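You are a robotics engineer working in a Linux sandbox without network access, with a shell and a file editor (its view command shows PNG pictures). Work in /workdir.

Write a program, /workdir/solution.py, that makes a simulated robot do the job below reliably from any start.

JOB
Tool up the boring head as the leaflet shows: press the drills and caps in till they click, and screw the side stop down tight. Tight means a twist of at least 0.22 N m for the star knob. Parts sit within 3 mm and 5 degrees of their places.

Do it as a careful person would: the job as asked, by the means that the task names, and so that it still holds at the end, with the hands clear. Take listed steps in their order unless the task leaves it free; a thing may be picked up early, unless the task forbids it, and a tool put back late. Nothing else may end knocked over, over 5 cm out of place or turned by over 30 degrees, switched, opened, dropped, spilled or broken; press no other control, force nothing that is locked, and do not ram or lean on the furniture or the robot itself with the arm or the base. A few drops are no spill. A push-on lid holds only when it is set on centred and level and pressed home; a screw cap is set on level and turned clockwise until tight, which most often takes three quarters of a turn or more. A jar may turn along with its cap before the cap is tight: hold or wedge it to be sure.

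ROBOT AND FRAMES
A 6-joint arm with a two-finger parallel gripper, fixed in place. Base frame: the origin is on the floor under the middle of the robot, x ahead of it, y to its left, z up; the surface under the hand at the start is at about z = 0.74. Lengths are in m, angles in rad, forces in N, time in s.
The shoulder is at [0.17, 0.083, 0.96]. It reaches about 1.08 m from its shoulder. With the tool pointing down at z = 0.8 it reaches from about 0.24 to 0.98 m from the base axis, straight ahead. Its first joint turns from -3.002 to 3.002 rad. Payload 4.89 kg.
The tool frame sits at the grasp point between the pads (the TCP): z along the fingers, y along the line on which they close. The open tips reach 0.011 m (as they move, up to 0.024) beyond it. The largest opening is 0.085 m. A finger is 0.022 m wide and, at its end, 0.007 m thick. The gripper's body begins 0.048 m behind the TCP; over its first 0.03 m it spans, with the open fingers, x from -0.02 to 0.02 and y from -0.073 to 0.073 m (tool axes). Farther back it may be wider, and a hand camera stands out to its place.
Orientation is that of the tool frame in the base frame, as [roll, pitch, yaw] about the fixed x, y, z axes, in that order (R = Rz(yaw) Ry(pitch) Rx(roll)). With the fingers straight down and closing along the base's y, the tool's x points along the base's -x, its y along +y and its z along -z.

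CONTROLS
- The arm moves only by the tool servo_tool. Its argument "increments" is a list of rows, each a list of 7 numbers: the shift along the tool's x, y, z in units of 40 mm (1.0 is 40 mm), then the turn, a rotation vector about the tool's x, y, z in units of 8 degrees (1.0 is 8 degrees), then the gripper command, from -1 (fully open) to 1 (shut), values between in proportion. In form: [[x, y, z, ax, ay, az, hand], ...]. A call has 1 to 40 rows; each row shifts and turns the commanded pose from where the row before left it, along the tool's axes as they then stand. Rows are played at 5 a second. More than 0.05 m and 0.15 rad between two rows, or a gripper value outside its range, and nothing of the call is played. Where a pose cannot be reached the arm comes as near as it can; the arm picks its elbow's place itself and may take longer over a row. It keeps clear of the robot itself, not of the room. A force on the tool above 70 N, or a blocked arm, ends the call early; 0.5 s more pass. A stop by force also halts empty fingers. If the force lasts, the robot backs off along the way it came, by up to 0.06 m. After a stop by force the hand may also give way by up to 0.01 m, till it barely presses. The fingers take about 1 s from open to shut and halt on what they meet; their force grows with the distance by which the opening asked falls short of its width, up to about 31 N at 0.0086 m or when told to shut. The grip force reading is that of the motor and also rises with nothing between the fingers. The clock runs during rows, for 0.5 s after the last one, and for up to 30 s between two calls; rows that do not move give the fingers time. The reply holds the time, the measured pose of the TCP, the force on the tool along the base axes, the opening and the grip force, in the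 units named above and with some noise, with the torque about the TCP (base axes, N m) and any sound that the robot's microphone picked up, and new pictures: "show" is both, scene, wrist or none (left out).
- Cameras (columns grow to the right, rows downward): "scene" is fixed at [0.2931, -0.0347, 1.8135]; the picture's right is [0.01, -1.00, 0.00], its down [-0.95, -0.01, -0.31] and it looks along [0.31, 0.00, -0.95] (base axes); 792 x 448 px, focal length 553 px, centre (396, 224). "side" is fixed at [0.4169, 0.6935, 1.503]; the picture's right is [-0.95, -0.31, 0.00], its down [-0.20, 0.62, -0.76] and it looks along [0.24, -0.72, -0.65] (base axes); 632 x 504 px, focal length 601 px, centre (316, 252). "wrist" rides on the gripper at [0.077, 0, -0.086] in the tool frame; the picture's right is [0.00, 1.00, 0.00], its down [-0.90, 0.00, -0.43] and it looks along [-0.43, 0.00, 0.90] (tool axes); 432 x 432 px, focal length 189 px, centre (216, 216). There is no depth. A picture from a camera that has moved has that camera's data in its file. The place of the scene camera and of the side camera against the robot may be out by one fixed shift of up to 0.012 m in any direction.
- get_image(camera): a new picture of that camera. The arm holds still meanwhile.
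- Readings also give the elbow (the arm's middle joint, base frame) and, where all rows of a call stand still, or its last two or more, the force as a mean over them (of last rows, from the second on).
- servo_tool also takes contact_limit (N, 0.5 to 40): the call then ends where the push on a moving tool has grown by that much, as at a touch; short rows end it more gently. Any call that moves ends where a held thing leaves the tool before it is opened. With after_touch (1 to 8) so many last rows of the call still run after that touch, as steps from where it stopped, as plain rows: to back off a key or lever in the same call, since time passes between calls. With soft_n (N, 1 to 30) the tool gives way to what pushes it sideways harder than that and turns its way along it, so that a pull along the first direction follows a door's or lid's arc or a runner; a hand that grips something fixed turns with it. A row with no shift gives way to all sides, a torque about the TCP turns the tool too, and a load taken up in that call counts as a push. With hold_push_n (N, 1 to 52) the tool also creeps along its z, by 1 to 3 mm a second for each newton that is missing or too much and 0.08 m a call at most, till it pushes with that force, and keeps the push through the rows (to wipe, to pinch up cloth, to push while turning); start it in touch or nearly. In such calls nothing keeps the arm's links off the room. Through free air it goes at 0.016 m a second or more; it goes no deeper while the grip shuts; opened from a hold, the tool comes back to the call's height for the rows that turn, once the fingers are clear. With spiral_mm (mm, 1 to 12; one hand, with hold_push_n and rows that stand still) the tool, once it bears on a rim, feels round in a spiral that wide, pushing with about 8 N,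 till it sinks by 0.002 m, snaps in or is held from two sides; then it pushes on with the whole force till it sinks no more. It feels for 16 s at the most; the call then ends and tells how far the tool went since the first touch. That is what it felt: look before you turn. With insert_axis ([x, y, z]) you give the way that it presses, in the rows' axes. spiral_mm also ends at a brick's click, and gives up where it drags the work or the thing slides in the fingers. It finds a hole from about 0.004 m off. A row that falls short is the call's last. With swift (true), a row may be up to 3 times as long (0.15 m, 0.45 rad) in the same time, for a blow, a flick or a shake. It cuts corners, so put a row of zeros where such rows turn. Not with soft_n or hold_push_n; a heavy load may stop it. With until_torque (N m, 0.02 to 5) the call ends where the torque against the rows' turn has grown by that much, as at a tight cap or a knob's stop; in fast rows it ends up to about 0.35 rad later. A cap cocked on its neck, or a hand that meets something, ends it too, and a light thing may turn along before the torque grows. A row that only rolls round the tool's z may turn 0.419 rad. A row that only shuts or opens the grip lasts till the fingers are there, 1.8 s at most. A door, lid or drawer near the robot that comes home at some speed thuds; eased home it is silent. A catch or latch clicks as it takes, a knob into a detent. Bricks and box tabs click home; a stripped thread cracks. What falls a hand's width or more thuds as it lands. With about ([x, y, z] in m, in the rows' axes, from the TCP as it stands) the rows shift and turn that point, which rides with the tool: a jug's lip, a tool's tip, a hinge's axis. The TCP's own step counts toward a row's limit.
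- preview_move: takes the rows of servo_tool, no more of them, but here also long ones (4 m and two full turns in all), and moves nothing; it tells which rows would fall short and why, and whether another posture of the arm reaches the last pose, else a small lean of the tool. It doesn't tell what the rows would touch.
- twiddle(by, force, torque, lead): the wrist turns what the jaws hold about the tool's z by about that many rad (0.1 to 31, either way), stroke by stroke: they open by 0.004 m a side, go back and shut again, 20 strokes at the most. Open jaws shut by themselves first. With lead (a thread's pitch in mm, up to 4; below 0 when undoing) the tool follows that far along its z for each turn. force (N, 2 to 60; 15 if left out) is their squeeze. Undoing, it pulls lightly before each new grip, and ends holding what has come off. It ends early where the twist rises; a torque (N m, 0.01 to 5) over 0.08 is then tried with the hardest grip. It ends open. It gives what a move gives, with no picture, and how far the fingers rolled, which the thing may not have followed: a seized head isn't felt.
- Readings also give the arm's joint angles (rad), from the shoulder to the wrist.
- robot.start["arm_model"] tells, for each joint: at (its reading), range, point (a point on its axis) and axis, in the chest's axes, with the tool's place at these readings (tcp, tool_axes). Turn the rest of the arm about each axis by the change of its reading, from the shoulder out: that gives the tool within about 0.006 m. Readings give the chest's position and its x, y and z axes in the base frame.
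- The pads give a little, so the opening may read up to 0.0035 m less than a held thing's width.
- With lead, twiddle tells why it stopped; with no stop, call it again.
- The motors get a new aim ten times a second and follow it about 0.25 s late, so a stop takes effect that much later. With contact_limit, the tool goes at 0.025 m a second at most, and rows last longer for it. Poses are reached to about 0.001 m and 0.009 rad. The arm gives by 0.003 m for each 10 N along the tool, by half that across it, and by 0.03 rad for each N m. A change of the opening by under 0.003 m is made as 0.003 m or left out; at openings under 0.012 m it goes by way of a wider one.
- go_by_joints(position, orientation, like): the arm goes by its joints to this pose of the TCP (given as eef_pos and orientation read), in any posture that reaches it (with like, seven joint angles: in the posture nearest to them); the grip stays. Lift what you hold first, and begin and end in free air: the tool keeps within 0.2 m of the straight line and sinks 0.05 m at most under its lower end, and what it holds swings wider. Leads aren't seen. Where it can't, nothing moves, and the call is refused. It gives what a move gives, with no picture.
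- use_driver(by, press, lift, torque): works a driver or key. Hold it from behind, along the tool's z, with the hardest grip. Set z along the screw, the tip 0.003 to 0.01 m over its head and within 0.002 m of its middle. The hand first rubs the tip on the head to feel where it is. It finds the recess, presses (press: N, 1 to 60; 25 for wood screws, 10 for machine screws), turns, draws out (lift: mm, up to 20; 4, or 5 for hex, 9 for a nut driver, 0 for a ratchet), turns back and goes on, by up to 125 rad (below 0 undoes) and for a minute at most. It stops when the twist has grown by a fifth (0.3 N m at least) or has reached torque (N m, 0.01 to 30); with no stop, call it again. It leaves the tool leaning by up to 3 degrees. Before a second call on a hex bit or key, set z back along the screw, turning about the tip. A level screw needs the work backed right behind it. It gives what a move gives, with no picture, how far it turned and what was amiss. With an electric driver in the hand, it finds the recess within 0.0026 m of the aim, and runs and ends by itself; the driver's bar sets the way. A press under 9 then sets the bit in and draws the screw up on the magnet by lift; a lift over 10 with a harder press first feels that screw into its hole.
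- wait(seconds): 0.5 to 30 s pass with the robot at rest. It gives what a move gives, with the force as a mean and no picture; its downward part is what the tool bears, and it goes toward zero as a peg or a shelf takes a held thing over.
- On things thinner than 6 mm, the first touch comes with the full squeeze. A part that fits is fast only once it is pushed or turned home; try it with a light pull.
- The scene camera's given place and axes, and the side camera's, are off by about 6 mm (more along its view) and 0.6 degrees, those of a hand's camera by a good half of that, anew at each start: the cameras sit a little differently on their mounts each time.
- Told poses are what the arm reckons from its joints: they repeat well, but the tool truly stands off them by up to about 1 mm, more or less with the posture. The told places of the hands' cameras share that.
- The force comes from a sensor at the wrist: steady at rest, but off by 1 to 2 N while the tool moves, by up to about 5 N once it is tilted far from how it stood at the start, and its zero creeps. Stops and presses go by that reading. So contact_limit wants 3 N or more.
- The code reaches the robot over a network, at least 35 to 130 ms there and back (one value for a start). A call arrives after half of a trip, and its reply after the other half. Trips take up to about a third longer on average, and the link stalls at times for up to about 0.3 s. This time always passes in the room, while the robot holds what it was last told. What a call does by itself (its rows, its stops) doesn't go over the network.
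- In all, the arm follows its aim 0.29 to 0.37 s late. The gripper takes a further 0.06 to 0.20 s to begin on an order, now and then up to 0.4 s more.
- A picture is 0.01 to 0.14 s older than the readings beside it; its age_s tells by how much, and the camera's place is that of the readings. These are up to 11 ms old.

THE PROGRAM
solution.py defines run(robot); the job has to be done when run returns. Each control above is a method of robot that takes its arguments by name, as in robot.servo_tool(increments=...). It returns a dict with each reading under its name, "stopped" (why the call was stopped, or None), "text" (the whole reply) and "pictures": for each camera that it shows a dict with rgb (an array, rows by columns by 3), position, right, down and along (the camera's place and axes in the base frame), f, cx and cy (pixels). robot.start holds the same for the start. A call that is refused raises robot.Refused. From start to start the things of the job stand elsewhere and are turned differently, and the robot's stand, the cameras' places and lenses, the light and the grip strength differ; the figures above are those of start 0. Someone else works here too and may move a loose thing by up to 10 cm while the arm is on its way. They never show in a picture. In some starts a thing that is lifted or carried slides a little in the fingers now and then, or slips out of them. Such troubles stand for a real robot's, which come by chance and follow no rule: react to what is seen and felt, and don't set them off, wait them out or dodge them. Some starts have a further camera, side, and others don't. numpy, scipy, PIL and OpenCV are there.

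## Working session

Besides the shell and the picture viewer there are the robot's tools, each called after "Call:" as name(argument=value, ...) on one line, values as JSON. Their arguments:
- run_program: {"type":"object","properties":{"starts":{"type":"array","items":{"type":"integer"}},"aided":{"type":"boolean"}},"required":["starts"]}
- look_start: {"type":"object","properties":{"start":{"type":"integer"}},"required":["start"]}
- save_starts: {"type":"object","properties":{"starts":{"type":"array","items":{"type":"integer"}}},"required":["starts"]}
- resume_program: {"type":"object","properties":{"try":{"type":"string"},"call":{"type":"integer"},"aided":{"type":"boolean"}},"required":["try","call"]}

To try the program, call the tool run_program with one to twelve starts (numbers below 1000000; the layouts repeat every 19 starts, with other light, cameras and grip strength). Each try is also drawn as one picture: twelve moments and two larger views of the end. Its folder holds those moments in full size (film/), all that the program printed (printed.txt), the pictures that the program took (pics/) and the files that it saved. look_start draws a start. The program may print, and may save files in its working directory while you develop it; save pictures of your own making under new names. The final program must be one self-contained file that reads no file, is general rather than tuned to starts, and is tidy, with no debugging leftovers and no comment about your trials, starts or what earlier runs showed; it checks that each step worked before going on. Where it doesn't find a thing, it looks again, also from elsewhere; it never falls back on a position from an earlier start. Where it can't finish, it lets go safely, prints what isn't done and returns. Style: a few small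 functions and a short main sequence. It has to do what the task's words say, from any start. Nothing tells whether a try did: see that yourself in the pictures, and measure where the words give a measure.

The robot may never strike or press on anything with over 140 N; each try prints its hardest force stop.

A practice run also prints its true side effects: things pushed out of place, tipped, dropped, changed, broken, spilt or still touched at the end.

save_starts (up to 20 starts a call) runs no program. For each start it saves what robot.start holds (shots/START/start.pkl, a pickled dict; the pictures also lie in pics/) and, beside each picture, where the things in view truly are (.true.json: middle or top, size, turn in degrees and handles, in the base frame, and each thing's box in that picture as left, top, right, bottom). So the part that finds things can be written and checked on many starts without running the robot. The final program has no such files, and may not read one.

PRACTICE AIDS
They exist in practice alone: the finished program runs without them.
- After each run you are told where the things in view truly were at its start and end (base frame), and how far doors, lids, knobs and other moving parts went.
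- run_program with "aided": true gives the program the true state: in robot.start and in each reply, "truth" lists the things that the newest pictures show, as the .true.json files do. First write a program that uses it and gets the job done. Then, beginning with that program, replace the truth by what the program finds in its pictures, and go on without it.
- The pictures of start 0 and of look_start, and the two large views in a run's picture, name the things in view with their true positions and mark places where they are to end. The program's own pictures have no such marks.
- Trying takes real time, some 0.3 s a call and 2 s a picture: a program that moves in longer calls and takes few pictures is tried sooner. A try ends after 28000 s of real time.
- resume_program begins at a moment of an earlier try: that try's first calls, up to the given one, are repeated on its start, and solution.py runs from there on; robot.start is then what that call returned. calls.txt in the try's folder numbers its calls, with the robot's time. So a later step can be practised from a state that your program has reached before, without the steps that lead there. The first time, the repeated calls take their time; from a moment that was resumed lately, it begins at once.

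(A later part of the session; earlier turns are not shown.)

```bash
cd /workdir && cat src/c_pic* src/d_things* src/e_head*
```

```text
# ---------------------------------------------------------------- cameras and pictures

CROSS = cv2.getStructuringElement(cv2.MORPH_CROSS, (3, 3))


class Camera:
    def __init__(self, pose, f, shape, centre):
        self.pose, self.f, self.shape, self.centre = pose, f, shape, centre

    def project(self, points):
        seen = (np.asarray(points) - self.pose[:3, 3]) @ self.pose[:3, :3]
        return self.centre + self.f * seen[..., :2] / np.maximum(seen[..., 2:], 0.01)

    def ground(self, pixels, height):
        """Where the rays through these pixels meet a level plane."""
        pixels = (np.asarray(pixels, float) - self.centre) / self.f
        rays = np.concatenate([pixels, np.ones_like(pixels[..., :1])], -1) @ self.pose[:3, :3].T
        return self.pose[:3, 3] + rays * (height - self.pose[2, 3]) / np.minimum(rays[..., 2:], -0.01)

    def scale(self, points):
        """Pixels to the metre at these points."""
        return self.f / np.maximum((np.asarray(points) - self.pose[:3, 3]) @ self.pose[:3, 2], 0.01)

    def sample(self, channel, points, outside=0.0):
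        pixels = np.moveaxis(self.project(points)[..., ::-1], -1, 0)
        return ndimage.map_coordinates(channel.astype(np.float32), pixels, order=1, cval=outside)

    def cover(self, pieces):
        """The mask of convex pieces, each given by its corner points."""
        mask = np.zeros(self.shape, np.uint8)
        for points in pieces:
            pixels = np.clip(self.project(points), -3000, 3000)
            cv2.fillConvexPoly(mask, cv2.convexHull(np.round(pixels * 16).astype(np.int32)), 1, shift=4)
        return mask

    def window(self, points, margin, size=160):
        """A camera that shows just these points and a margin, and the map from its pixels to this one's."""
        pixels, rim = self.project(points), margin * self.scale(np.mean(points, 0))
        low, high = pixels.min(0) - rim, pixels.max(0) + rim
        zoom = size / np.sqrt(np.prod(high - low))
        shape = tuple(np.ceil((high - low) * zoom).astype(int)[::-1])
        return (Camera(self.pose, self.f * zoom, shape, (self.centre - low) * zoom),
                np.array([[1 / zoom, 0, low[0]], [0, 1 / zoom, low[1]]]))


def smooth(channel, weight):
    """The weighted mean of a channel round each pixel."""
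    return cv2.GaussianBlur(channel * weight, (0, 0), 14) / (cv2.GaussianBlur(weight, (0, 0), 14) + 0.01)


class Picture(Camera):
    """Its channels blue, red and light are logs relative to the bench top."""

    def __init__(self, shot, fix=np.eye(4), hand_pieces=()):
        self.told = shift(*shot["position"])
        self.told[:3, :3] = Rotation.from_matrix(np.array([shot["right"], shot["down"], shot["along"]]).T).as_matrix()
        rgb = cv2.GaussianBlur(np.asarray(shot["rgb"], np.float32), (0, 0), 0.7)
        super().__init__(self.told @ fix, shot["f"], rgb.shape[:2], np.array([shot["cx"], shot["cy"]]) - 0.5)
        self.hidden, self.changes = self.cover(hand_pieces), 0.0
        r, g, b = np.moveaxis(np.log(rgb + 6), -1, 0)
        blue, red, light = b - (r + g) / 2, r - g, (r + g + b) / 3
        lit = light > np.percentile(light, 85) - 0.6
        counts, edges = np.histogram(blue[lit], 200, (-0.7, 0.3))
        counts = ndimage.gaussian_filter1d(counts.astype(float), 3)
        peaks = (counts >= ndimage.maximum_filter1d(counts, 7)) & (counts > 0.3 * counts.max())
        bench = lit & (np.abs(blue - edges[np.argmax(peaks)]) < 0.03)
        self.blue, self.red, self.light = (c - np.median(c[bench]) for c in (blue, red, light))
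        for _ in range(2):
            bench = ((np.abs(self.blue) < 0.035) & (np.abs(self.red) < 0.05) & (self.light > -1.2)).astype(np.float32)
            self.blue -= smooth(self.blue, bench)
        self.shade = self.light - smooth(self.light, bench)

    def compare(self, earlier, height):
        """Notes for each pixel, from -1 to 1, whether it differs from a picture taken earlier at nearly this pose."""
        corners = np.float32(grid((0.3, 0.7, 2), (0.3, 0.7, 2)) * self.shape)
        warp = cv2.getPerspectiveTransform(np.float32(earlier.project(self.ground(corners, height))), corners)
        old, new = (np.dstack([one.blue, one.red, one.light]) for one in (earlier, self))
        old = cv2.warpPerspective(old, warp, self.shape[::-1])
        noise = np.exp(-np.minimum(np.minimum(old, new)[..., 2:], 0) * [0.3, 0.3, 0]) * [0.05, 0.06, 0.25]
        more = (2 * new - old - cv2.dilate(old, CROSS)) / 2 / noise
        less = (old + cv2.erode(old, CROSS) - 2 * new) / 2 / (noise * [1, 1, 2])
        self.changes = np.clip((np.maximum(more, less).max(2) - 1) * 1.5, -1, 1) * (1 - earlier.hidden)

    def evidence(self, paint):
        """For each pixel, from -1 to 1, whether it shows this paint."""
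        yellow = -self.blue - self.red / 2
        tests = {
            "red": lambda: [(self.red - 0.5) / 0.25, (0.25 - yellow) / 0.15],
            "orange": lambda: [(self.red - 0.22) / 0.12, (yellow - 0.13) / 0.1],
            "brown": lambda: [(self.red - 0.1) / 0.06, (0.7 - self.red) / 0.1, (-0.25 - self.shade) / 0.15],
            "black": lambda: [(-0.25 - self.shade) / 0.1, (0.15 - self.red) / 0.1,
                              np.maximum((self.blue - 0.08) / 0.04, (-0.7 - self.shade) / 0.2)],
            "white": lambda: [(self.blue - 0.035) / 0.03, (0.25 - self.blue) / 0.05, (self.shade + 0.45) / 0.15],
            "paper": lambda: [np.maximum((self.blue - 0.035) / 0.03, (-0.8 - self.light) / 0.3)],
            "steel": lambda: [np.maximum((self.blue - 0.045) / 0.03, (-0.8 - self.shade) / 0.2),
                              (0.05 - self.red) / 0.04],
            "drill": lambda: [cv2.dilate(np.maximum(self.evidence("steel"), self.evidence("orange")), CROSS)]}
        return np.min(tests[paint](), 0).clip(-1, 1).astype(np.float32)

    def blobs(self, mask, height, least, most):
        """The places, at that height, of the patches of a mask whose area in square mm lies between two bounds."""
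        _, _, stats, centres = cv2.connectedComponentsWithStats(mask.astype(np.uint8))
        places = self.ground(centres[1:], height)
        areas = stats[1:, 4] * (1000 / self.scale(places)) ** 2
        return places[(areas > least) & (areas < most)]


def hand_pieces(tool, gap):
    """Convex pieces that hold what the hand's camera sees of the hand."""
    tip, inner = tip_reach(gap), gap / 2
    pad = grid((-0.012, 0.012, 2), (inner - 0.001, inner + 0.015, 2), (tip - 0.045, tip + 0.002, 2))
    links = np.vstack([grid((-0.02, 0.02, 2), (inner - 0.001, inner + 0.036, 2), (tip - 0.05, tip - 0.05, 1)),
                       grid((-0.014, 0.014, 2), (inner - 0.001, inner + 0.03, 2), (tip - 0.04, tip - 0.04, 1)),
                       grid((-0.022, 0.022, 2), (0, 0.08, 2), (-0.085, -0.085, 1))])
    palm = grid((-0.022, 0.022, 2), (-0.045, 0.045, 2), (-0.085, -0.046, 2))
    return [apply(tool, points) for points in (pad, links, pad * [1, -1, 1], links * [1, -1, 1], palm)]


# ---------------------------------------------------------------- the things
# A shape is a list of convex pieces. Its origin is the middle of its foot, as it stands when fitted.
# The head's lies under the middle of its row of chucks: x to the back, y towards chuck 1.

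def cylinder(radius, low, high, x=0.0, y=0.0):
    return np.array([[x + radius * np.cos(a), y + radius * np.sin(a), z]
                     for z in (low, high) for a in np.arange(16) * np.pi / 8])


def box(xs, ys, zs):
    return grid((*xs, 3), (*ys, 3), (*zs, 2))


def tent(depth, width, height):
    """A standing card, in level slices."""
    levels = [box((z * np.tan(30 * DEG) - depth / 2, depth / 2 - 0.04 * z / height), (-width / 2, width / 2), (z, z))
              for z in np.linspace(0, height, 9)]
    return [np.vstack(pair) for pair in zip(levels, levels[1:])]


def drill(size):
    return [cylinder(0.005, 0, SHANK), cylinder(0.0095, SHANK, 0.039), cylinder(size / 2, 0.039, 0.078)]


ROUND = 24
SHANK, DECK, CHUCK_TOP, STUD_TOP, RACK_TOP, BLOCK = 0.015, 0.058, 0.076, 0.091, 0.022, 0.018
BORES = np.array([[0, 0.112 - 0.032 * i, CHUCK_TOP] for i in range(8)])
DOTS = BORES + [-0.0215, -0.0058, DECK - CHUCK_TOP]
STUD = np.array([0, -0.174, DECK])
SIZES = {"thick": 0.015, "medium": 0.008, "thin": 0.005}
SLOTS = np.array([[0, 0.042 * i - 0.063, RACK_TOP] for i in range(4)])

HEAD = ([box((-0.042, 0.042), (-0.212, 0.157), (0, 0.006)), box((-0.033, 0.033), (-0.198, 0.136), (0, DECK)),
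         cylinder(0.007, 0, 0.011, 0.032, 0.147), cylinder(0.007, 0, 0.011, -0.032, -0.202),
         cylinder(0.004, DECK, STUD_TOP, *STUD[:2]), cylinder(0.003, DECK, 0.067, 0.0125, -0.154)]
        + [cylinder(0.012, DECK, CHUCK_TOP, *bore[:2]) for bore in BORES])
COLLAR = cylinder(0.0095, 0.038, 0.039)
RACK = [box((-0.0225, 0.0225), (-0.0875, 0.0875), (0, RACK_TOP))]
CAP = [cylinder(0.005, 0, SHANK), cylinder(0.01, SHANK, 0.032)]
STOP = [box((-0.022, 0.022), (-0.016, 0.03), (0, BLOCK)), box((-0.022, 0.022), (0.024, 0.03), (0, 0.028))]
KNOB = ([cylinder(0.009, 0, 0.013), cylinder(0.009, 0.013, 0.02), cylinder(0.013, 0.02, 0.032)]
        + [apply(turn(z=k * 72 * DEG), cylinder(0.006, 0.02, 0.032, 0.0135)) for k in range(5)])


class Thing:
    def __init__(self, name, shape, paint, pose=None, ways=0, handle=0, tilts=((0, 0),), bit=None):
        """ways: from how many sides it can be gripped; handle: by which piece; tilts: how it can rest on the bench,
        as turns about x and y in degrees; bit: the coloured end of a drill, as a thing of its own."""
        self.name, self.shape, self.paint, self.pose = name, shape, paint, pose
        self.ways, self.handle, self.bit = ways, handle, bit
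        self.pin, self.seated, self.misses = ways == ROUND, False, []
        self.balls = np.array([[*point, 0] for piece in shape for point in piece]
                              + [[*piece.mean(0), np.ptp(piece, axis=0).min() / 2] for piece in shape])
        self.rests = [self.grounded(turn(x * DEG, y * DEG)) for x, y in tilts]

    def grounded(self, pose):
        """The same tilt and turn, resting on the plane z = 0 with the middle over the origin."""
        return shift(*-self.middle(pose)[:2], -self.points(pose)[:, 2].min()) @ pose

    def pieces(self, pose=None):
        return [apply(self.pose if pose is None else pose, piece) for piece in self.shape]

    def plain(self, pose):
        """Its pieces that surely show: the polished body of a standing drill may just mirror the bench."""
        return [apply(pose, COLLAR), *self.bit.pieces(pose)] if self.bit and pose[2, 2] > 0.7 else self.pieces(pose)

    def points(self, pose=None):
        return np.vstack(self.pieces(pose))

    def spheres(self, pose):
        """Its corners, and a ball inside each piece: rows of x, y, z, radius."""
        return np.column_stack([apply(pose, self.balls[:, :3]), self.balls[:, 3]])

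    def middle(self, pose=None):
        points = np.vstack(self.shape)
        return apply(self.pose if pose is None else pose, (points.min(0) + points.max(0)) / 2)

    def doubt(self, pose):
        """Grows with each time that the thing turned out not to be as at this pose.
        A cap seldom balances on its shank, and it looks much the same upside down."""
        balanced = self.shape is CAP and pose[2, 2] > 0.9 and pose[2, 3] < TABLE + 0.006
        alike = [miss for miss in self.misses if miss is not None and pose[:3, 2] @ miss[:3, 2] > 0.9]
        return 0.1 * (balanced + sum(distance(self.middle(pose), self.middle(miss)) < 0.01 for miss in alike))

    def leeway(self):
        """The more often a thing was missed, the less clearly it has to show."""
        return min(0.04 * len(self.misses), 0.2)

    def blocks(self):
        rows = []
        for piece in self.pieces():
            outline = cv2.convexHull(np.float32(piece[:, :2] * 1000))
            (x, y), (long, wide), angle = cv2.minAreaRect(outline)
            rounding = min(long, wide) if cv2.contourArea(outline) < 0.82 * long * wide else 0
            rows.append([x / 1000, y / 1000, angle * DEG, (long - rounding) / 2000, (wide - rounding) / 2000,
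                         rounding / 2000, piece[:, 2].max()])
        return rows


def make_drill(thickness, colour):
    shape = drill(SIZES[thickness])
    return Thing(f"{thickness} {colour} drill", shape, "drill", ways=ROUND, handle=1,
                 tilts=((0, 93 if thickness == "thick" else 90), (0, 0)), bit=Thing("bit", shape[2:], colour))


def make_loose_parts():
    return [Thing("side stop", STOP, "red", ways=4, tilts=((0, 0), (90, 0), (-90, 0), (0, 90), (0, -90), (166, 0))),
            Thing("star knob", KNOB, "black", ways=10, handle=1, tilts=((0, 0), (90, 0), (0, -90), (0, -69), (0, 180))),
            *(Thing(name, CAP, "white", ways=ROUND, handle=1, tilts=((0, 90), (0, 0), (0, 180)))
              for name in ("first cap", "second cap"))]


# ---------------------------------------------------------------- finding things in pictures

def outline(picture, things):
    return cv2.dilate(picture.cover(piece for thing in things for piece in thing.pieces()), None)


def masked(pictures, paint, others=()):
    """Each picture with its evidence for a paint, which is nil where the hand or other parts are seen.
    Where the head, a card or a rack would pass for the paint, what has changed there counts instead."""
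    parts = [other for other in others if other.ways]
    fixed = [other for other in others if not other.ways and (other.shape is not RACK or paint not in ("drill", "white"))]
    return [(picture, np.float32(np.where(outline(picture, fixed), picture.changes, picture.evidence(paint))
                                 * (1 - (outline(picture, parts) | picture.hidden)))) for picture in pictures]


def likeness(thing, points, views, margin):
    """A function that rates poses of a thing near these points: 1 if the paint just fills its outline in all views."""
    rate_bit = thing.bit and likeness(thing.bit, points, masked(map(first, views), thing.bit.paint), margin)
    windows = []
    for picture, evidence in views:
        camera, affine = picture.window(points, margin)
        patch = cv2.warpAffine(evidence, affine, camera.shape[::-1], flags=cv2.INTER_LINEAR | cv2.WARP_INVERSE_MAP)
        rim = max(0.003, 2.5 / picture.scale(points.mean(0))) * camera.scale(points.mean(0))
        disc = cv2.getStructuringElement(cv2.MORPH_ELLIPSE, (2 * round(rim) + 1,) * 2)
        windows.append((camera, np.dstack([patch, np.abs(patch)]), disc))

    def rate(pose):
        total, weight, pieces, plain = 0.0, 0.0, thing.pieces(pose), thing.plain(pose)
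        for camera, patch, disc in windows:
            inside = camera.cover(pieces)
            fill, seen = cv2.mean(patch, inside if len(plain) == len(pieces) else camera.cover(plain))[:2]
            spill, seen_round = min(2 * seen, 1) * np.array(cv2.mean(patch, cv2.dilate(inside, disc) - inside)[:2])
            total += fill - spill
            weight += 0.4 + 0.8 * (seen + seen_round)
        return total / weight + (0.45 * (rate_bit(pose) - 0.4) if thing.bit else 0)
    return rate


def shows(pictures, thing, pose):
    """How well pictures show a thing at a pose."""
    return likeness(thing, thing.points(pose), masked(pictures, thing.paint), 0.005)(pose)


def moved(thing, pose, x, y, yaw):
    middle = thing.middle(pose)
    return shift(x, y) @ shift(*middle) @ turn(z=yaw) @ shift(*-middle) @ pose


def fit(thing, pose, views, step, turns=1):
    """Slides and turns a thing to where it best fits the views. Returns how well it fits, and the pose."""
    radius = np.ptp(np.vstack(thing.shape), axis=0).max() / 2
    rate = likeness(thing, thing.points(pose), views, 3 * step + (0.5 * radius if turns > 1 else 0.004))
    finest = 0.15 / max(picture.scale(thing.middle(pose)) for picture, _ in views)

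    def climb(pose, step, last, moves):
        best = rate(pose)
        while step >= last:
            tries = [moved(thing, pose, *move * [step, step, step / radius]) for move in moves]
            scores = [rate(one) for one in tries]
            if max(scores) > best:
                best, pose = max(scores), tries[np.argmax(scores)]
            else:
                step /= 2
        return best, pose
    starts = [moved(thing, pose, 0, 0, 2 * np.pi * k / turns) for k in range(turns)]
    best, pose = max((climb(start, step, step / 4, np.vstack([np.eye(3), -np.eye(3)])) for start in starts), key=first)
    return climb(pose, step / 2, finest, grid(*[(-1, 1, 3)] * 3)) if best > 0.3 else (best, pose)


def fit_freely(thing, centre, pictures, others, blocks, likely):
    """Fits a thing that is near a point to several pictures: at one of the likely poses, or in any attitude
    in which it touches the blocks. Returns how well it fits, and the pose."""
    handle, radius = thing.shape[thing.handle].mean(0), np.ptp(np.vstack(thing.shape), axis=0).max() / 2
    ball = centre + 1.5 * radius * np.vstack([np.eye(3), -np.eye(3)])
    rate = likeness(thing, ball, masked(pictures, thing.paint, others), 0.012)
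    solid = thing.balls[:, 2] > (SHANK / 2 if thing.pin else -1)

    def merit(pose):
        askew = min(abs(tilt_of(pose) - tilt_of(rest)) for rest in thing.rests)
        return rate(pose) - 0.3 * min(askew, 0.2)

    def refine(pose, step):
        def place(values):
            return shift(*centre + values[:3]) @ turn(*values[3:] / radius) @ shift(*-centre) @ pose

        def misfit(values):
            spheres = thing.spheres(place(values))
            gap = max(clearance(spheres, blocks), -clearance(spheres[solid], blocks))
            return 20 * max(gap - step / 2, 0) - merit(place(values))
        options = {"initial_simplex": step * np.eye(7, 6), "xatol": step / 10, "fatol": 1}
        result = minimize(misfit, np.zeros(6), method="Nelder-Mead", options=options)
        return -result.fun, place(result.x)
    attitudes = Rotation.random(500, np.random.default_rng(len(thing.misses))).as_rotvec()
    poses = [shift(*centre) @ turn(*attitude) @ shift(*-piece.mean(0))
             for attitude in attitudes for piece in thing.shape[:3]]
    found = [refine(pose, 0.008) for pose in distinct([(merit(pose), pose) for pose in poses])[:10]]
    swapped = shift(*handle) @ turn(x=np.pi) @ shift(*-handle)
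    for step in (0.005, 0.002):
        found = [refine(pose @ end, step) for pose in distinct(found)[:3] for end in (np.eye(4), swapped)]
    found += [(merit(pose) + 0.03, pose) for pose in likely if distance(apply(pose, handle), centre) < 0.03]
    return max(found, key=lambda one: one[0] - thing.doubt(one[1]))


def distinct(found):
    """The poses of a rated list, best first, without those that point nearly as a better one does."""
    kept = []
    for _, pose in sorted(found, key=first, reverse=True):
        if all(pose[:3, 2] @ other[:3, 2] < 0.9 for other in kept):
            kept.append(pose)
    return kept


def densest(views, points):
    """The point that lies deepest in the paint of all views."""
    return points[np.argmax(sum(picture.sample(cv2.GaussianBlur(evidence, (0, 0), 4), points, -1)
                                for picture, evidence in views))]


def search(thing, picture, others, within):
    """The ways in which a thing may rest on the bench, or in or on a rack, best first: (how well it fits, pose)."""
    views = masked([picture], thing.paint, others)
    racks = [row for other in others if other.shape is RACK for row in other.blocks()]
    size = np.sort(np.ptp(np.vstack(thing.shape), axis=0))
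    area, found = size[1] * size[2] * 1e6, []
    for place in filter(within, picture.blobs(views[0][1] > 0.2, TABLE + size[0] / 2, 0.12 * area, 4 * area)):
        rests = [raised(rest, TABLE) for rest in thing.rests]
        if racks and clearance([[*place, 0]], racks) < 0.02:
            rests += [raised(rest, RACK_TOP) for rest in rests] + [shift(z=TABLE + RACK_TOP - SHANK)]
        for rest in rests:
            spot = picture.ground(picture.project(place), np.vstack(thing.plain(rest))[:, 2].mean())
            turns = 1 if thing.pin and abs(rest[2, 2]) > 0.99 else 12
            found.append(fit(thing, shift(*spot[:2]) @ rest, views, min(size[2] / 10, 0.006), turns))
    return sorted(found, key=first, reverse=True)


def spot_head(picture):
    """The head's rough pose from the four orange dots on its label, or None."""
    orange = picture.evidence("orange") > -0.5
    dots = picture.blobs(orange, TABLE + DECK, 10, 400)
    paint = grid((0.022, 0.022, 1), (-0.19, 0.11, 12), (DECK, DECK, 1))
    best, best_score = None, 0.25
    for a, b in product(dots, dots):
        if abs(np.linalg.norm(a - b) - 0.192) < 0.014:
            pose = flat(*(a + b)[:2] / 2, np.arctan2(*(a - b)[1::-1]) - np.pi / 2)
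            pose = pose @ shift(*-DOTS[1::2, :2].mean(0))
            score = (picture.sample(orange, apply(pose, DOTS[1::2])).mean()
                     * picture.sample(picture.light < -0.5, apply(pose, DOTS[::2])).mean() ** 4
                     * picture.sample(picture.blue > 0.22, apply(pose, paint)).mean())
            if score > best_score:
                best, best_score = pose, score
    return best


def find_disc(picture, channel, point, radius, reach):
    """Finds a level disc near a point that is darker in the channel than its rim: how well it shows, and its offset."""
    half = round((radius + reach + 0.002) / 0.0002)
    offsets = grid((-half, half, 2 * half + 1), (-half, half, 2 * half + 1), (0, 0, 1)) * 0.0002
    if picture.sample(picture.hidden, point + offsets[::37], outside=1).any():
        return 0.0, np.zeros(3)
    patch = picture.sample(channel, point + offsets).reshape(2 * half + 1, -1)
    edge = round((radius + 0.002) / 0.0002)
    beyond = (np.hypot(*np.mgrid[-edge:edge + 1, -edge:edge + 1]) * 0.0002 - radius) / 0.0007
    kernel = beyond * np.exp(-beyond ** 2 / 2)
    match = cv2.matchTemplate(patch, kernel.astype(np.float32), cv2.TM_CCOEFF_NORMED)
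    found = np.array(np.unravel_index(np.argmax(match), match.shape))
    if match.max() < 0.15 or found.min() == 0 or found.max() == len(match) - 1:
        return 0.0, np.zeros(3)
    return match.max(), np.r_[(found - len(match) // 2) * 0.0002, 0]


def hole_offset(pictures, point, radius):
    """How well a hole shows near a point in several pictures, and its offset from the point."""
    scores, offsets = zip(*(find_disc(picture, picture.light, point, radius, 0.003) for picture in pictures))
    return np.mean(scores), np.dot(scores, offsets) / max(sum(scores), 0.1)


def calibrate(pictures, head):
    """Fits the head's pose and the hand camera's true seat to the dots and bores in several pictures."""
    def unpack(values):
        fix = shift(*values[4:7]) @ turn(*values[7:])
        for picture in pictures:
            picture.pose = picture.told @ fix
        return head @ flat(*values[:3], z=values[3]), fix

    def misfit(values):
        pose = unpack(values)[0]
        errors = [picture.project(apply(pose, point)) - pixel for picture, point, pixel in marks]
        return np.r_[np.ravel(errors) / 0.3, values[3] / 0.001, values[4:7] / 0.004, values[7:] / 0.007]

    discs = ([(point, 0.0062, "blue") for point in DOTS[1::2]] + [(point, 0.0062, "light") for point in DOTS[::2]]
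             + [(point, 0.0053, "light") for point in BORES])
    values = np.zeros(10)
    for chosen, reach in ((discs[:4], 0.014), (discs, 0.003), (discs, 0.002)):
        pose = unpack(values)[0]
        marks = []
        for picture, (point, radius, channel) in product(pictures, chosen):
            score, offset = find_disc(picture, getattr(picture, channel), apply(pose, point), radius, reach)
            if score:
                marks.append((picture, point, picture.project(apply(pose, point) + offset)))
        if len(marks) < 0.4 * len(chosen) * len(pictures):
            raise Trouble("the head's marks are not to be seen")
        result = least_squares(misfit, values, loss="soft_l1", x_scale=0.001)
        values = result.x
    if np.median(np.abs(result.fun)) > 3:
        raise Trouble("the pictures of the head do not agree")
    return unpack(values)
```

```bash
cd /workdir && cat src/f_cell* src/g_survey* src/h_plan*; cat t_start3.py; ps aux | grep python | head
```

```text
# ---------------------------------------------------------------- getting about and looking

SLIDE = 0.04


class Cell:
    """The arm, its cameras and what is known of the things round it."""

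    def __init__(self, robot):
        self.robot, self.arm, self.things = robot, Arm(robot), []
        self.hand_fix, self.scene_fix = np.eye(4), np.eye(4)
        scene = Picture(robot.start["pictures"]["scene"])
        self.head = self.add(Thing("head", HEAD, "paper", spot_head(scene)))
        self.middle = scene.ground(scene.centre, TABLE) if self.head.pose is None else self.head.pose[:3, 3]
        self.slots, self.parts, self.references = [], {}, []
        self.held = self.in_hand = self.width = self.goal = None

    def add(self, thing):
        self.things.append(thing)
        return thing

    def others(self, *but):
        return [thing for thing in self.things if thing.pose is not None and thing not in (*but, self.held)]

    def blocks(self, *but):
        return np.array([[0, 0, 0, 3, 3, 0, TABLE]] + [row for thing in self.others(*but) for row in thing.blocks()])

    def chucks(self):
        """The poses of a drill or cap in each chuck."""
        return [self.head.pose @ shift(*bore - SHANK * UP) for bore in BORES]

    def vacant(self, seats, part):
        """Those of these slots or chucks that no other part takes up."""
        taken = [other.middle() for other in self.others(part) if other.ways]
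        return [seat for seat in seats if all(np.linalg.norm(place - seat[:3, 3] - 0.027 * UP) > 0.025 for place in taken)]

    def load(self):
        """What the hand holds, as spheres in the tool frame."""
        return self.held.spheres(self.in_hand) if self.held else ()

    def picture(self):
        shot = self.robot.get_image(camera="wrist")["pictures"]["wrist"]
        return Picture(shot, self.hand_fix, hand_pieces(self.arm.pose, self.arm.reply["finger_gap"]))

    def scene(self):
        return Picture(self.robot.get_image(camera="scene")["pictures"]["scene"], self.scene_fix)

    def low_routes(self, start, goal):
        """Lists of corners that keep what is held just above the bench, in lanes beside the head."""
        def at(pose, x, y, z):
            return shift(*apply(self.head.pose, [x, y, 0])[:2] - pose[:2, 3], z - pose[2, 3]) @ pose
        (x0, y0, _), (x1, y1, _) = apply(inverse(self.head.pose), [start[:3, 3], goal[:3, 3]])
        z0, z1 = start[2, 3], goal[2, 3]
        lanes = [(min(x0, x), y0, min(x1, x)) for x in (-0.11, -0.14, -0.17)]
        if x0 > 0.05:
            ends = sorted((0.21, 0.27, -0.27, -0.33), key=lambda y: abs(y - y0) + abs(y - y1))
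            lanes = [(x0, y0, x0)] + lanes + [(x0, y, min(x1, -0.11)) for y in ends]
        for hop, z, (xa, y, xb) in product((0, 0.03, 0.06), min(z0, z1) + np.arange(4) * 0.015, lanes):
            yield (start, at(start, xa, y0, max(z, z0)), at(start, xa, y0, z), at(start, xa, y, z), at(start, xb, y, z),
                   at(goal, xb, y1, z), at(goal, xb, y1, max(z, z1 + hop)), raised(goal, hop), goal)

    def routes(self, start, goal, free):
        """Lists of corners to try, best first."""
        def drawn_in(pose, pull, height):
            bearing = self.arm.bearing(pose[:3, 3])
            return shift(-pull * np.cos(bearing), -pull * np.sin(bearing), max(height - pose[2, 3], 0)) @ pose

        def ways_out(pose):
            steps = np.random.default_rng(0).uniform([-0.3, -0.3, 0.02, -0.6, -0.6], [0.3, 0.3, 0.25, 0.6, 0.6], (300, 5))
            ends = (shift(*pose[:3, 3] + step[:3]) @ turn(*step[3:]) @ shift(*-pose[:3, 3]) @ pose for step in steps)
            return sorted((end for end in ends if free(pose, end)), key=lambda end: end[2, 3])[:25]
        if self.held and distance(start[:3, 3], goal[:3, 3]) > 0.05:
            yield from self.low_routes(start, goal)
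        for rise, pull in sorted(product(np.arange(6) * 0.035, np.arange(2 if self.held else 4) * 0.07), key=sum):
            yield start, *(drawn_in(pose, pull, min(start[2, 3], goal[2, 3]) + rise) for pose in (start, goal)), goal
        for a, b in product(ways_out(start), ways_out(goal)):
            yield start, a, b, goal

    def way(self, goal, tries=None):
        """A path to the goal that keeps clear of everything, or None."""
        arm, blocks, load = self.arm, self.blocks(), self.load()
        gap = self.width if self.held else arm.gap
        ends = [(end, arm.room(end, gap, blocks, load)) for end in (arm.aim, goal)]

        def margin(pose):
            return min([0.015] + [room - 0.002 for end, room in ends if apart(pose, end)[0] < 0.06])

        def free(a, b):
            return all(arm.room(pose, gap, blocks, load) > margin(pose) for pose in arm.between(a, b, 0.015))
        for corners in islice(self.routes(arm.aim, goal, free), tries if ends[1][1] > 0 else 0):
            legs = [leg for leg in zip(corners, corners[1:]) if sum(apart(*leg)) > 1e-4]
            if all(free(*leg) for leg in legs):
                step = 0.02 if self.held else 0.04
                return [pose for leg in legs for pose in arm.between(*leg, step) + [leg[1]]] or [goal]
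        return None

    def travel(self, goal):
        """Goes to a pose. A held part may slide down in the fingers, so it feels its way down and over things."""
        def risky(step):
            sinks = step[1][2, 3] < step[0][2, 3] - 0.001
            return self.held and (sinks or clearance(self.held.spheres(raised(step[1] @ self.in_hand, -SLIDE)), things) < 0.02)
        path, things = self.way(goal), self.blocks()[1:]
        if not path:
            raise Trouble("there is no free way")
        for feel, steps in groupby(zip([self.arm.aim] + path, path), risky):
            stopped = self.arm.play([pose for _, pose in steps], **({"contact_limit": 12} if feel else {}))
            if stopped:
                raise Trouble(stopped.split(": ", 1)[-1].split(";")[0])
            self.check_hold()

    def check_hold(self):
        if self.held and abs(self.arm.reply["finger_gap"] - self.width) > 0.0025:
            raise Trouble(f"the {self.held.name} has slipped")

    def look(self, target, heading, slant, distance):
        """A picture of the target, from as near to the wished view as the hand can get."""
        blocks = self.blocks()
        views = grid((-180, 165, 24), (-45, 45, 10), (-25, 55, 9), (0, 0.09, 4)) * [DEG, DEG, DEG, 1]
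        towards_fingers = np.round((views[:, 2] - views[:, 1]) / DEG)
        views = views[(towards_fingers > -10) & (towards_fingers < (40 if self.arm.gap == OPEN else 30))]
        costs = np.abs(views - [0, 0, slant, 0]) @ [0.5, 0.7, 3, 8]
        for swing, lean, tilt, more in views[np.argsort(costs)]:
            ray, tool = hand(heading + swing, tilt)[:3, 2], hand(heading + swing, lean)
            tool[:3, 3] = target - (distance + more) * ray - (tool @ CAMERA)[:3, 3]
            sight = np.column_stack([target - np.outer(np.linspace(0.04, distance, 8), ray), np.full(8, 0.005)])
            if self.arm.room(tool, self.arm.gap, blocks, self.load()) > 0.02 and clearance(sight, blocks) > 0:
                if self.way(tool, 24):
                    self.travel(tool)
                    return self.picture()
        raise Trouble("there is no room to look from")

    def overviews(self):
        """Pictures of the whole bench: the fixed camera's with the arm out of its way, then the hand's from high up."""
        here, ahead = self.arm.bearing(self.arm.aim[:3, 3]), self.arm.bearing(self.middle)

        def station(bearing, radius, lean):
            place = self.arm.shoulder[:2] + radius * np.array([np.cos(bearing), np.sin(bearing)])
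            self.travel(shift(*place, TABLE + 0.34) @ hand(bearing, lean))
        for side in (1, -1) if here > ahead else (-1, 1):
            station(ahead + 0.8 * side, 0.55, 0)
            yield self.scene()
        for swing in (0.6, 0.3, 0, -0.3, -0.6):
            for radius in (0.5, 0.68):
                station(ahead + swing, radius, 0)
                yield self.picture()

    def head_views(self):
        """Takes the survey's pictures of the head anew, so that they show what has changed on it."""
        pictures, self.arm.gap = [], OPEN
        for tool, earlier in self.references:
            if self.way(tool):
                self.travel(tool)
                pictures.append(self.picture())
                pictures[-1].compare(earlier, TABLE + DECK)
        return pictures

    def within(self, place):
        """Whether a place belongs to the work area round the head."""
        return (np.abs(apply(inverse(self.head.pose), place)[:2] - [0, -0.03]) < [0.45, 0.65]).all()


# ---------------------------------------------------------------- the survey

def find_cards(cell, picture):
    for name, shape in (("leaflet", tent(0.193, 0.42, 0.265)), ("set-up card", tent(0.143, 0.36, 0.179))):
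        card = Thing(name, shape, "paper")
        views = masked([picture], card.paint, cell.others())
        score, card.pose = max((fit(card, cell.head.pose @ shift(0.24, y), views, 0.03)
                                for y in np.linspace(-0.45, 0.45, 10)), key=first)
        if score < 0.6:
            raise Trouble(f"the {name} is not to be seen")
        cell.add(card)


def find_head(cell):
    """Finds the head and the cards, and calibrates both cameras on the head. Returns a picture of the bench."""
    for overview in cell.overviews():
        cell.things[1:] = []
        rough = spot_head(overview)
        if rough is None:
            continue
        try:
            cell.head.pose = rough
            find_cards(cell, overview)
            views = ((0, 0, 15), (0.04, 75, 15), (0, 0, 45), (-0.06, -75, 15), (-0.08, 0, 25))
            pictures = [cell.look(apply(rough, [0, y, CHUCK_TOP]), yaw_of(rough) + swing * DEG, slant * DEG, 0.15)
                        for y, swing, slant in views]
            near = next((pose for pose in map(spot_head, pictures) if pose is not None), rough)
            cell.head.pose, cell.hand_fix = calibrate(pictures, near)
        except Trouble:
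            continue
        correction = cell.head.pose @ inverse(rough)
        for card in cell.things[1:]:
            card.pose = correction @ card.pose
        overview.pose = correction @ overview.pose
        cell.scene_fix = inverse(overview.told) @ overview.pose
        return overview
    raise Trouble("the head was not found")


def sight(cell, thing, picture, near=None):
    """The poses in which a picture shows a thing, best first. Nearness to a place may count too."""
    def far(place):
        return 0 if near is None else distance(place, near)
    found = search(thing, picture, cell.others(thing), lambda place: cell.within(place) and far(place) < 0.14)
    found = [(far(thing.middle(pose)) + thing.doubt(pose) - score, pose)
             for score, pose in found if score + thing.leeway() > 0.6]
    return [pose for _, pose in sorted(found, key=first)]


def seek(cell, thing, pictures=()):
    """Looks for a thing whose place isn't known: in these pictures, then all over the bench."""
    thing.pose = None
    for picture in chain(pictures, cell.overviews()):
        for pose in sight(cell, thing, picture):
            if thing.doubt(pose) < 0.25:
                thing.pose = pose
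                return
    raise Trouble(f"the {thing.name} was not found")


def survey_rack(cell, rack):
    """Measures a rack. Returns the pictures that show it."""
    pictures = [cell.look(rack.middle() + 0.02 * UP, yaw_of(cell.head.pose) + swing, 35 * DEG, 0.19)
                for swing in (0.45, -0.45)]
    for step in (0.004, 0.001):
        drills = [Thing("drill", drill(0.015), None, rack.pose @ shift(*slot - SHANK * UP), ROUND) for slot in SLOTS]
        score, rack.pose = fit(rack, rack.pose, masked(pictures, rack.paint, cell.others(rack) + drills), step)
    if score < 0.6:
        raise Trouble("a rack is not where it seemed to be")
    return pictures


def bit_likeness(bit, slot, pictures):
    """How well the colour and the measured width of what stands in a slot suit a drill's bit."""
    offsets, widths = np.linspace(-0.011, 0.011, 89), []
    for picture in pictures:
        across = np.cross(UP, picture.pose[:3, 3] - slot[:3, 3])
        axis = apply(slot, np.outer(np.linspace(0.052, 0.072, 21), UP))
        rows = axis[:, None] + np.outer(offsets, across / np.linalg.norm(across))
        rows = rows[~picture.sample(picture.hidden, rows, outside=1).any(1)]
        slopes = np.diff(picture.sample(np.exp(picture.light + picture.blue), rows), axis=1)
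        widths.extend(offsets[44 + slopes[:, 44:].argmax(1)] - offsets[slopes[:, :44].argmin(1)])
    if len(widths) < 8:
        raise Trouble("a slot of the racks is hidden")
    return shows(pictures, bit, slot) - 0.5 * abs(np.log(np.median(widths) / (0.9 * np.ptp(bit.shape[0][:, 0]))))


def survey_drills(cell, racks):
    """Tells which drill stands in which slot of the racks."""
    drills = [make_drill(*kind) for kind in product(SIZES, ("black", "orange"))]
    pictures = [survey_rack(cell, rack) for rack in racks]
    scores = np.zeros((len(drills), len(racks), len(SLOTS)))
    for d, r, s in np.ndindex(scores.shape):
        scores[d, r, s] = bit_likeness(drills[d].bit, racks[r].pose @ shift(*SLOTS[s] - SHANK * UP), pictures[r])
    for rack, shown, empty in zip(racks, pictures, scores.max(0).argmin(1)):
        rack.pose = shift(*hole_offset(shown, apply(rack.pose, SLOTS[empty]), 0.0053)[1]) @ rack.pose
    cell.slots = [rack.pose @ shift(*slot - SHANK * UP) for rack in racks for slot in SLOTS]
    scores = scores.reshape(len(drills), -1)
    for d, s in zip(*linear_sum_assignment(-scores)):
        if scores[d, s] > 0.15:
            drills[d].pose, drills[d].seated = cell.slots[s], True
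    for one in [cell.add(one) for one in drills]:
        if not one.seated:
            seek(cell, one, chain(*pictures))
    return drills


def record_head(cell):
    """Keeps pictures of the bare head from four sides."""
    cell.references = []
    for y, swing, slant in ((0.03, -50, 30), (-0.03, 0, 45), (-0.03, 0, 0), (-0.09, 50, 30)):
        target = apply(cell.head.pose, [0, y, CHUCK_TOP])
        picture = cell.look(target, yaw_of(cell.head.pose) + swing * DEG, slant * DEG, 0.2)
        picture.hidden |= outline(picture, cell.parts.values())
        cell.references.append((cell.arm.aim, picture))


def survey(cell):
    """Finds everything."""
    overview = find_head(cell)
    racks, loose = [Thing("rack", RACK, "brown") for _ in range(2)], make_loose_parts()
    for thing in racks + loose:
        seek(cell, cell.add(thing), [overview])
    cell.parts = {part.name: part for part in loose + survey_drills(cell, racks)}
    record_head(cell)


# ---------------------------------------------------------------- choosing grasps

Move = namedtuple("Move", "grip width opening goal")
LEANS = np.array([0, 12, -12, 24, -24, 35, -35, 45, -45, 53, -53]) * DEG
RELEASE, MOST_LEAN = 0.008, 56 * DEG


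def spins(pose, count=24):
    return [shift(*pose[:3, 3]) @ turn(z=2 * np.pi * k / count) @ shift(*-pose[:3, 3]) @ pose for k in range(count)]


def lean_of(tool):
    return np.pi - tilt_of(tool)


def strain(arm, tool, gap, blocks):
    """The cost of working at a pose: it grows with lack of room, and is infinite if it can't be done."""
    if arm.links(raised(tool, 0.07)) is None or arm.room(tool, gap, blocks) < 0.001:
        return np.inf
    lack = 1 - min(arm.room(raised(tool, 0.006), gap, blocks) / 0.008, 1)
    return 4 * lack ** 2 + 0.05 * abs(wrap(yaw_of(tool) + np.pi - arm.bearing(tool[:3, 3])))


def grasps(part, pose, loose):
    """The grips on a part that rests at this pose, cheapest first: (cost, tool pose, width, whether it is square).
    Loose grips may take it by any piece, askew, or with the edges of the pads."""
    pieces, points, on_end = part.pieces(pose), part.points(pose), abs(pose[2, 2]) > 0.96
    yaw = yaw_of(pose) if on_end else np.arctan2(pose[1, 2], pose[0, 2])
    ways, found = part.ways if on_end and not loose else 24, []
    for handle, way in product(pieces[:3] if loose else [pieces[part.handle]], range(ways)):
        frame, low = turn(z=yaw + np.pi / 2 + 2 * np.pi * way / ways), handle[:, 2].min() + 0.003
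        ahead, across, height = (points @ frame[:3, :3]).T
        span = handle @ frame[:3, 0]
        between = (np.abs(ahead - span.mean()) < max(np.ptp(span) / 2 + 0.001, 0.016)) & (height > low)
        ahead, across = ahead[between], across[between]
        touches = [(ahead[side].min() + ahead[side].max()) / 2
                   for side in (across < across.min() + 0.0006, across > across.max() - 0.0006)]
        square, width = on_end or way % 12 == 6, np.ptp(across)
        if np.ptp(touches) > 0.016 and not loose or width > OPEN - 0.005:
            continue
        offsets = (0, 0.0035, -0.0035, 0.007, -0.007)[:1 if not square else 3 if on_end else 5]
        for lean, off in product(LEANS, (0, 0.008, -0.008) if loose else offsets):
            level = low + 0.01 * np.cos(lean) + 0.011 * abs(np.sin(lean))
            tool = (frame @ shift(np.mean(touches) + off, across.min() + width / 2, level) @ hand(0, lean)
                    @ shift(z=0.01 - tip_reach(width)))
            cost = abs(lean) + lean ** 2 + (200 if on_end else 40) * abs(off) + 5 * width
            cost += 0 if square and not loose else 0.5 + 60 * np.ptp(touches)
            found.append((cost, tool, width, square))
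    return sorted(found, key=first)


def plan(cell, part, pose, goals, most_lean=MOST_LEAN, enough=0.1, loose=False):
    """The cheapest move that takes a part from this pose to one of the goals, or None."""
    blocks, own = cell.blocks(part), Thing(part.name, part.shape, None, pose).blocks()
    goals, best, move = np.reshape(goals, (-1, 4, 4)), np.inf, None
    level = np.abs(tilt_of(goals) - tilt_of(pose)) < 0.2
    any_side_up = part.pin and abs(pose[2, 2]) > 0.96 and abs(goals[0, 2, 2]) < 0.2
    for cost, tool, width, square in grasps(part, pose, loose):
        grip = inverse(pose) @ tool
        ends = goals @ turn(z=-np.arctan2(grip[1, 2], grip[0, 2])) if any_side_up else goals
        leans = lean_of(ends @ grip)
        chosen = (leans < most_lean) & (cost + leans < best) & (level | square)
        if not chosen.any():
            continue
        openings = [(more, min(width + slack, OPEN)) for slack, more in ((0.016, 0), (0.009, 0.3))]
        extra, opening = min((more + strain(cell.arm, tool, gap, np.vstack([blocks, own])), gap)
                             for more, gap in openings)
        for lean, goal in zip(leans[chosen], ends[chosen]):
            total = cost + extra + lean + lean ** 2 + 80 * (goal[2, 3] - goals[:, 2, 3].min())
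            if total < best - enough:
                total += strain(cell.arm, goal @ grip, min(width + RELEASE, OPEN), blocks)
                if total < best:
                    best, move = total, Move(grip, width, opening, goal)
    return move


def aside(cell, part, pose):
    """Poses in the most open places in front of the head, for a part that is tilted as at this pose."""
    blocks = cell.blocks(part)[1:]
    spots = apply(cell.head.pose, grid((-0.17, -0.13, 2), (-0.21, 0.21, 7), (0, 0, 1)))
    spots = sorted(spots, key=lambda spot: abs(spot[0] - 0.65) / 10 - min(clearance([[*spot, 0]], blocks), 0.12))
    return [place @ part.grounded(pose) for spot in spots[:2] for place in spins(shift(*spot), 8)]


def stages(cell, part):
    """Where a part may be put down on its way, group by group: (resting pose, poses to let go at)."""
    if part.pin:
        yield [(slot, spins(raised(slot, 0.001))) for slot in cell.vacant(cell.slots, part)]
    for rest in part.rests[:2]:
        yield [(pose, [pose, raised(pose, 0.006)]) for pose in aside(cell, part, rest)]


def next_move(cell, part, goals, most_lean):
    """The first move of the shortest chain of moves that brings a part to a goal, and whether it is the last."""
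    move = plan(cell, part, part.pose, goals, most_lean)
    if move:
        return move, True
    for group in stages(cell, part):
        staged = [pose for rest, poses in group if plan(cell, part, rest, goals, most_lean, 99) for pose in poses]
        if staged:
            goals, most_lean = staged, MOST_LEAN
            move = plan(cell, part, part.pose, goals)
            if move:
                return move, False
    for loose in (False, True):
        move = plan(cell, part, part.pose, aside(cell, part, part.pose), loose=loose)
        if move and distance(part.middle(move.goal), part.middle()) > 0.02:
            return move, False
    raise Trouble(f"there is no way to grip the {part.name}")
# find_cards, racks and loose parts on start pictures
from t_start import *
class R: pass
def one(s):
    r=R(); r.start=start(s); cell=Cell(r); p=Picture(r.start['pictures']['scene']); H=HEADS[s%19]; out=[]; sc=[]
    if cell.head.pose is None: return s,['nohead'],[]
    rough=cell.head.pose
    for name, shape in (("leaflet", tent(0.193, 0.42, 0.265)), ("set-up card", tent(0.143, 0.36, 0.179))):
        card = Thing(name, shape, "paper"); views = masked([p], card.paint, cell.others())
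        score, card.pose = max((fit(card, cell.head.pose @ shift(0.24, y), views, 0.03) for y in np.linspace(-0.45, 0.45, 10)), key=first)
        cell.add(card); e=inverse(rough)@card.pose; sc+=[score,e[0,3],e[1,3],yaw_of(e)]
    c=H@inverse(rough); p.pose=c@p.pose
    for t in cell.things: t.pose=c@t.pose
    T=truth(s)
    for t in [Thing("rack", RACK, "brown") for _ in range(2)]+make_loose_parts():
        f=sight(cell,cell.add(t),p)
        want=[apply(H,[0.025,y,0]) for y in (0.287,-0.343)] if t.name=='rack' else [np.array(x['centre']) for x in T if x['name'][-3:]==t.name[-3:]]
        if not f: out.append(f"no {t.name}"+('' if len(want)>=(2 if t.name[-3:]=='cap' else 1) else '(hidden)')); continue
        t.pose=f[0]; d=min([distance(w,t.middle()) for w in want]+[9])
        if d>0.02: out.append(f"{t.name} {d*1e3:.0f} off at {np.round(apply(inverse(H),t.middle())[:2]*1e3)}")
    return s,out,sc
if __name__=='__main__':
    cv2.setNumThreads(1)
    with Pool(2) as p: Rr=p.map(one,[int(a) for a in sys.argv[1:]] or STARTS,2)
    pickle.dump(Rr,open('v/start3.pkl','wb'))
    print('; '.join(f"{s}:{','.join(o)}" for s,o,sc in Rr if o))
    for s,o,sc in Rr:
        med=np.median([x[2] for x in Rr if x[0]%19==s%19 and x[2]],0); d=np.array(sc)-med if sc else None
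        if sc and (min(sc[0],sc[4])<0.68 or np.abs(d[[1,2,5,6]]).max()>0.02 or np.abs(d[[3,7]]).max()>0.08): print(s,np.round(sc,2)[[0,4]],np.round(d[[1,2,3,5,6,7]],3))
agent    10649  0.0  0.0   4320  2652 ?        S    01:08   0:00 grep python
```

```bash
cd /workdir && cat story.sh; cat dev.py; sed -n '262,290p' runs/025_start148/calls.txt | cut -c1-260; grep -n -i "twiddle" -A2 runs/025_start148/dev.txt | cut -c1-600 | head -30
```

```text
#!/bin/bash
# story.sh RUN 'from-regex' [count]: the decisions after a line
grep -E "^(<|Try|LOST| FELL|> (take|seek|search_head|set_down))|pic " runs/$1/dev.txt | sed -E 's/ T:.*//; s/array//; s/ +/ /g; s/ pic wrist//; s/ pic scene/s/; s/ goal.*//; s/the arm did not get there: //; s/; the commanded.*//; s/ TROUBLE.*/ X/' | grep -vE "^< (bring|take) X" | awk -v p="$2" -v n=${3:-40} 'f==0 && $0~p {f=1} f && c++<n {printf "%s|", $0}'; echo


# ================= dev logging =================
import time as _time, pickle as _pickle, traceback as _tb
np.set_printoptions(precision=4, suppress=True, linewidth=200)
_S = {"cell": None, "log": []}
def _mm(v): return np.round(np.asarray(v) * 1e3, 1).tolist()
def _truth(reply, cell):
    if not cell or not cell.held or "truth" not in reply: return ""
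    part = cell.held; tool = measured(reply) if "eef_pos" in reply else cell.arm.pose
    want = part.middle(tool @ cell.in_hand)
    T = [t for t in reply["truth"] if t["name"].split()[-2:] == part.name.split()[-2:] and t["name"][:5] == part.name[:5] or (part.name[-3:] == "cap" == t["name"][-3:])]
    if not T: return " T:none"
    t = min(T, key=lambda t: np.linalg.norm(t["centre"] - want))
    return f" T:inhand err tool{_mm((t['centre'] - want) @ tool[:3, :3])} tilt {t['tilt']} yaw {t['yaw']}"
class _Spy:
    def __init__(self, robot): self._r = robot; self.start = robot.start; self.Refused = robot.Refused; self.n = 0
    def __getattr__(self, name):
        f = getattr(self._r, name)
        def call(**k):
            self.n += 1; cell = _S["cell"]
            r = f(**k); o = {a: b for a, b in k.items() if a not in ("increments", "insert_axis")}
            if name == "get_image":
                _S["log"].append((self.n, k["camera"], r["pictures"][k["camera"]], cell.arm.pose, cell.arm.reply["finger_gap"], cell.hand_fix, cell.scene_fix, cell.held and (cell.held.name, cell.in_hand), [(t.name, t.pose) for t in cell.things], r.get("truth")))
                print(f"  {self.n} pic {k['camera']}{_truth(r, cell)}")
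            else:
                e = inverse(cell.arm.aim) @ measured(r)
                print(f"  {self.n} {name[:5]} n={len(k.get('increments', []))} {o or ''} t={r['time']:.0f} p={np.round(r['eef_pos'], 4).tolist()} err={_mm(np.array(r['eef_pos']) - cell.arm.aim[:3, 3])} a={apart(e, np.eye(4))[1]:.3f} gap={r['finger_gap']*1e3:.1f} F={np.round(r['wrist_force']).astype(int).tolist()} {(r['stopped'] or '').replace('stopped in ','').replace('the force on the tool changed by as much as was asked; the commanded pose now lies on the row','TOUCH').replace(chr(39)+'s line, as far along as the tool got','')} {r.get('heard') or ''}{_truth(r, cell)}")
                if name != "servo_tool" or "spiral_mm" in k or "out of reach" in r["text"]: print("      TEXT", " | ".join(r["text"].split("\n")[12:])[:400])
            return r
        return call
def _wrap(name):
    f = globals()[name]
    def g(*a, **k):
        t0 = _time.process_time(); nm = next((x.name for x in a if isinstance(x, Thing)), "")
        print(f"> {name} {nm}")
        try: out = f(*a, **k)
        except Trouble as e: print(f"< {name} TROUBLE {e}"); raise
        part = next((x for x in a if isinstance(x, Thing)), None)
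        if name == "next_move": print(f"< last={out[1]} leans {lean_of(part.pose @ out[0].grip) / DEG:.0f} {lean_of(out[0].goal @ out[0].grip) / DEG:.0f} width {out[0].width*1e3:.1f} open {out[0].opening*1e3:.1f} goal {out[0].goal[:3, 3]} cpu {_time.process_time() - t0:.1f}")
        elif name in ("locate", "settle", "still_there", "seek", "press", "search_head"): print(f"< {name} {round(float(out), 4) if isinstance(out, (bool, float, np.bool_, np.floating)) else ''} {None if part.pose is None else (part.middle(), round(np.arccos(np.clip(part.pose[2, 2], -1, 1)) / DEG))}")
        elif name == "survey": print("< survey", a[0].head.pose[:3, 3], yaw_of(a[0].head.pose) / DEG, [(t.name, None if t.pose is None else _mm(apply(inverse(a[0].head.pose), t.middle())[:2])) for t in a[0].things])
        return out
    globals()[name] = g
for _n in [n for n in ("survey", "record_head", "search_head", "locate", "next_move", "still_there", "settle", "take", "feel_in", "let_go", "press", "seek", "bring", "recover", "set_down", "find_fallen", "withdraw") if n in globals()]: _wrap(_n)
_init = Cell.__init__
def _init2(self, robot): _init(self, robot); _S["cell"] = self
Cell.__init__ = _init2
_run = run
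def run(robot):
    import io, contextlib, sys
    buf = io.StringIO()
    with contextlib.redirect_stdout(buf):
        try: _run(_Spy(robot))
        except Exception: print("EXC", _tb.format_exc()[-1500:])
    open("dev.txt", "w").write(buf.getvalue())
    print("\n".join(l[:200] for l in buf.getvalue().split("\n") if l and l[0] not in " ><" )[-_S.get("tail", 420):])
    _pickle.dump(_S["log"], open("log.pkl", "wb"))
262 619.6 s servo_tool
263 620.5 s servo_tool
264 627.2 s servo_tool
265 631.1 s servo_tool
266 633.1 s servo_tool
267 637.8 s servo_tool
268 638.7 s servo_tool
269 639.8 s servo_tool
270 640.9 s servo_tool
271 641.8 s servo_tool
272 709.3 s twiddle
273 774.8 s twiddle
274 818.4 s twiddle
275 820.6 s twiddle
276 821.7 s servo_tool
277 822.9 s servo_tool
278 825.6 s servo_tool
279 825.6 s get_image
280 828.6 s servo_tool
281 828.7 s get_image
282 836.5 s servo_tool
283 836.5 s get_image
284 839.3 s servo_tool
285 839.4 s get_image
286 841.1 s servo_tool
287 841.2 s get_image
288 844.0 s servo_tool
289 844.0 s get_image
290 857.3 s servo_tool
```

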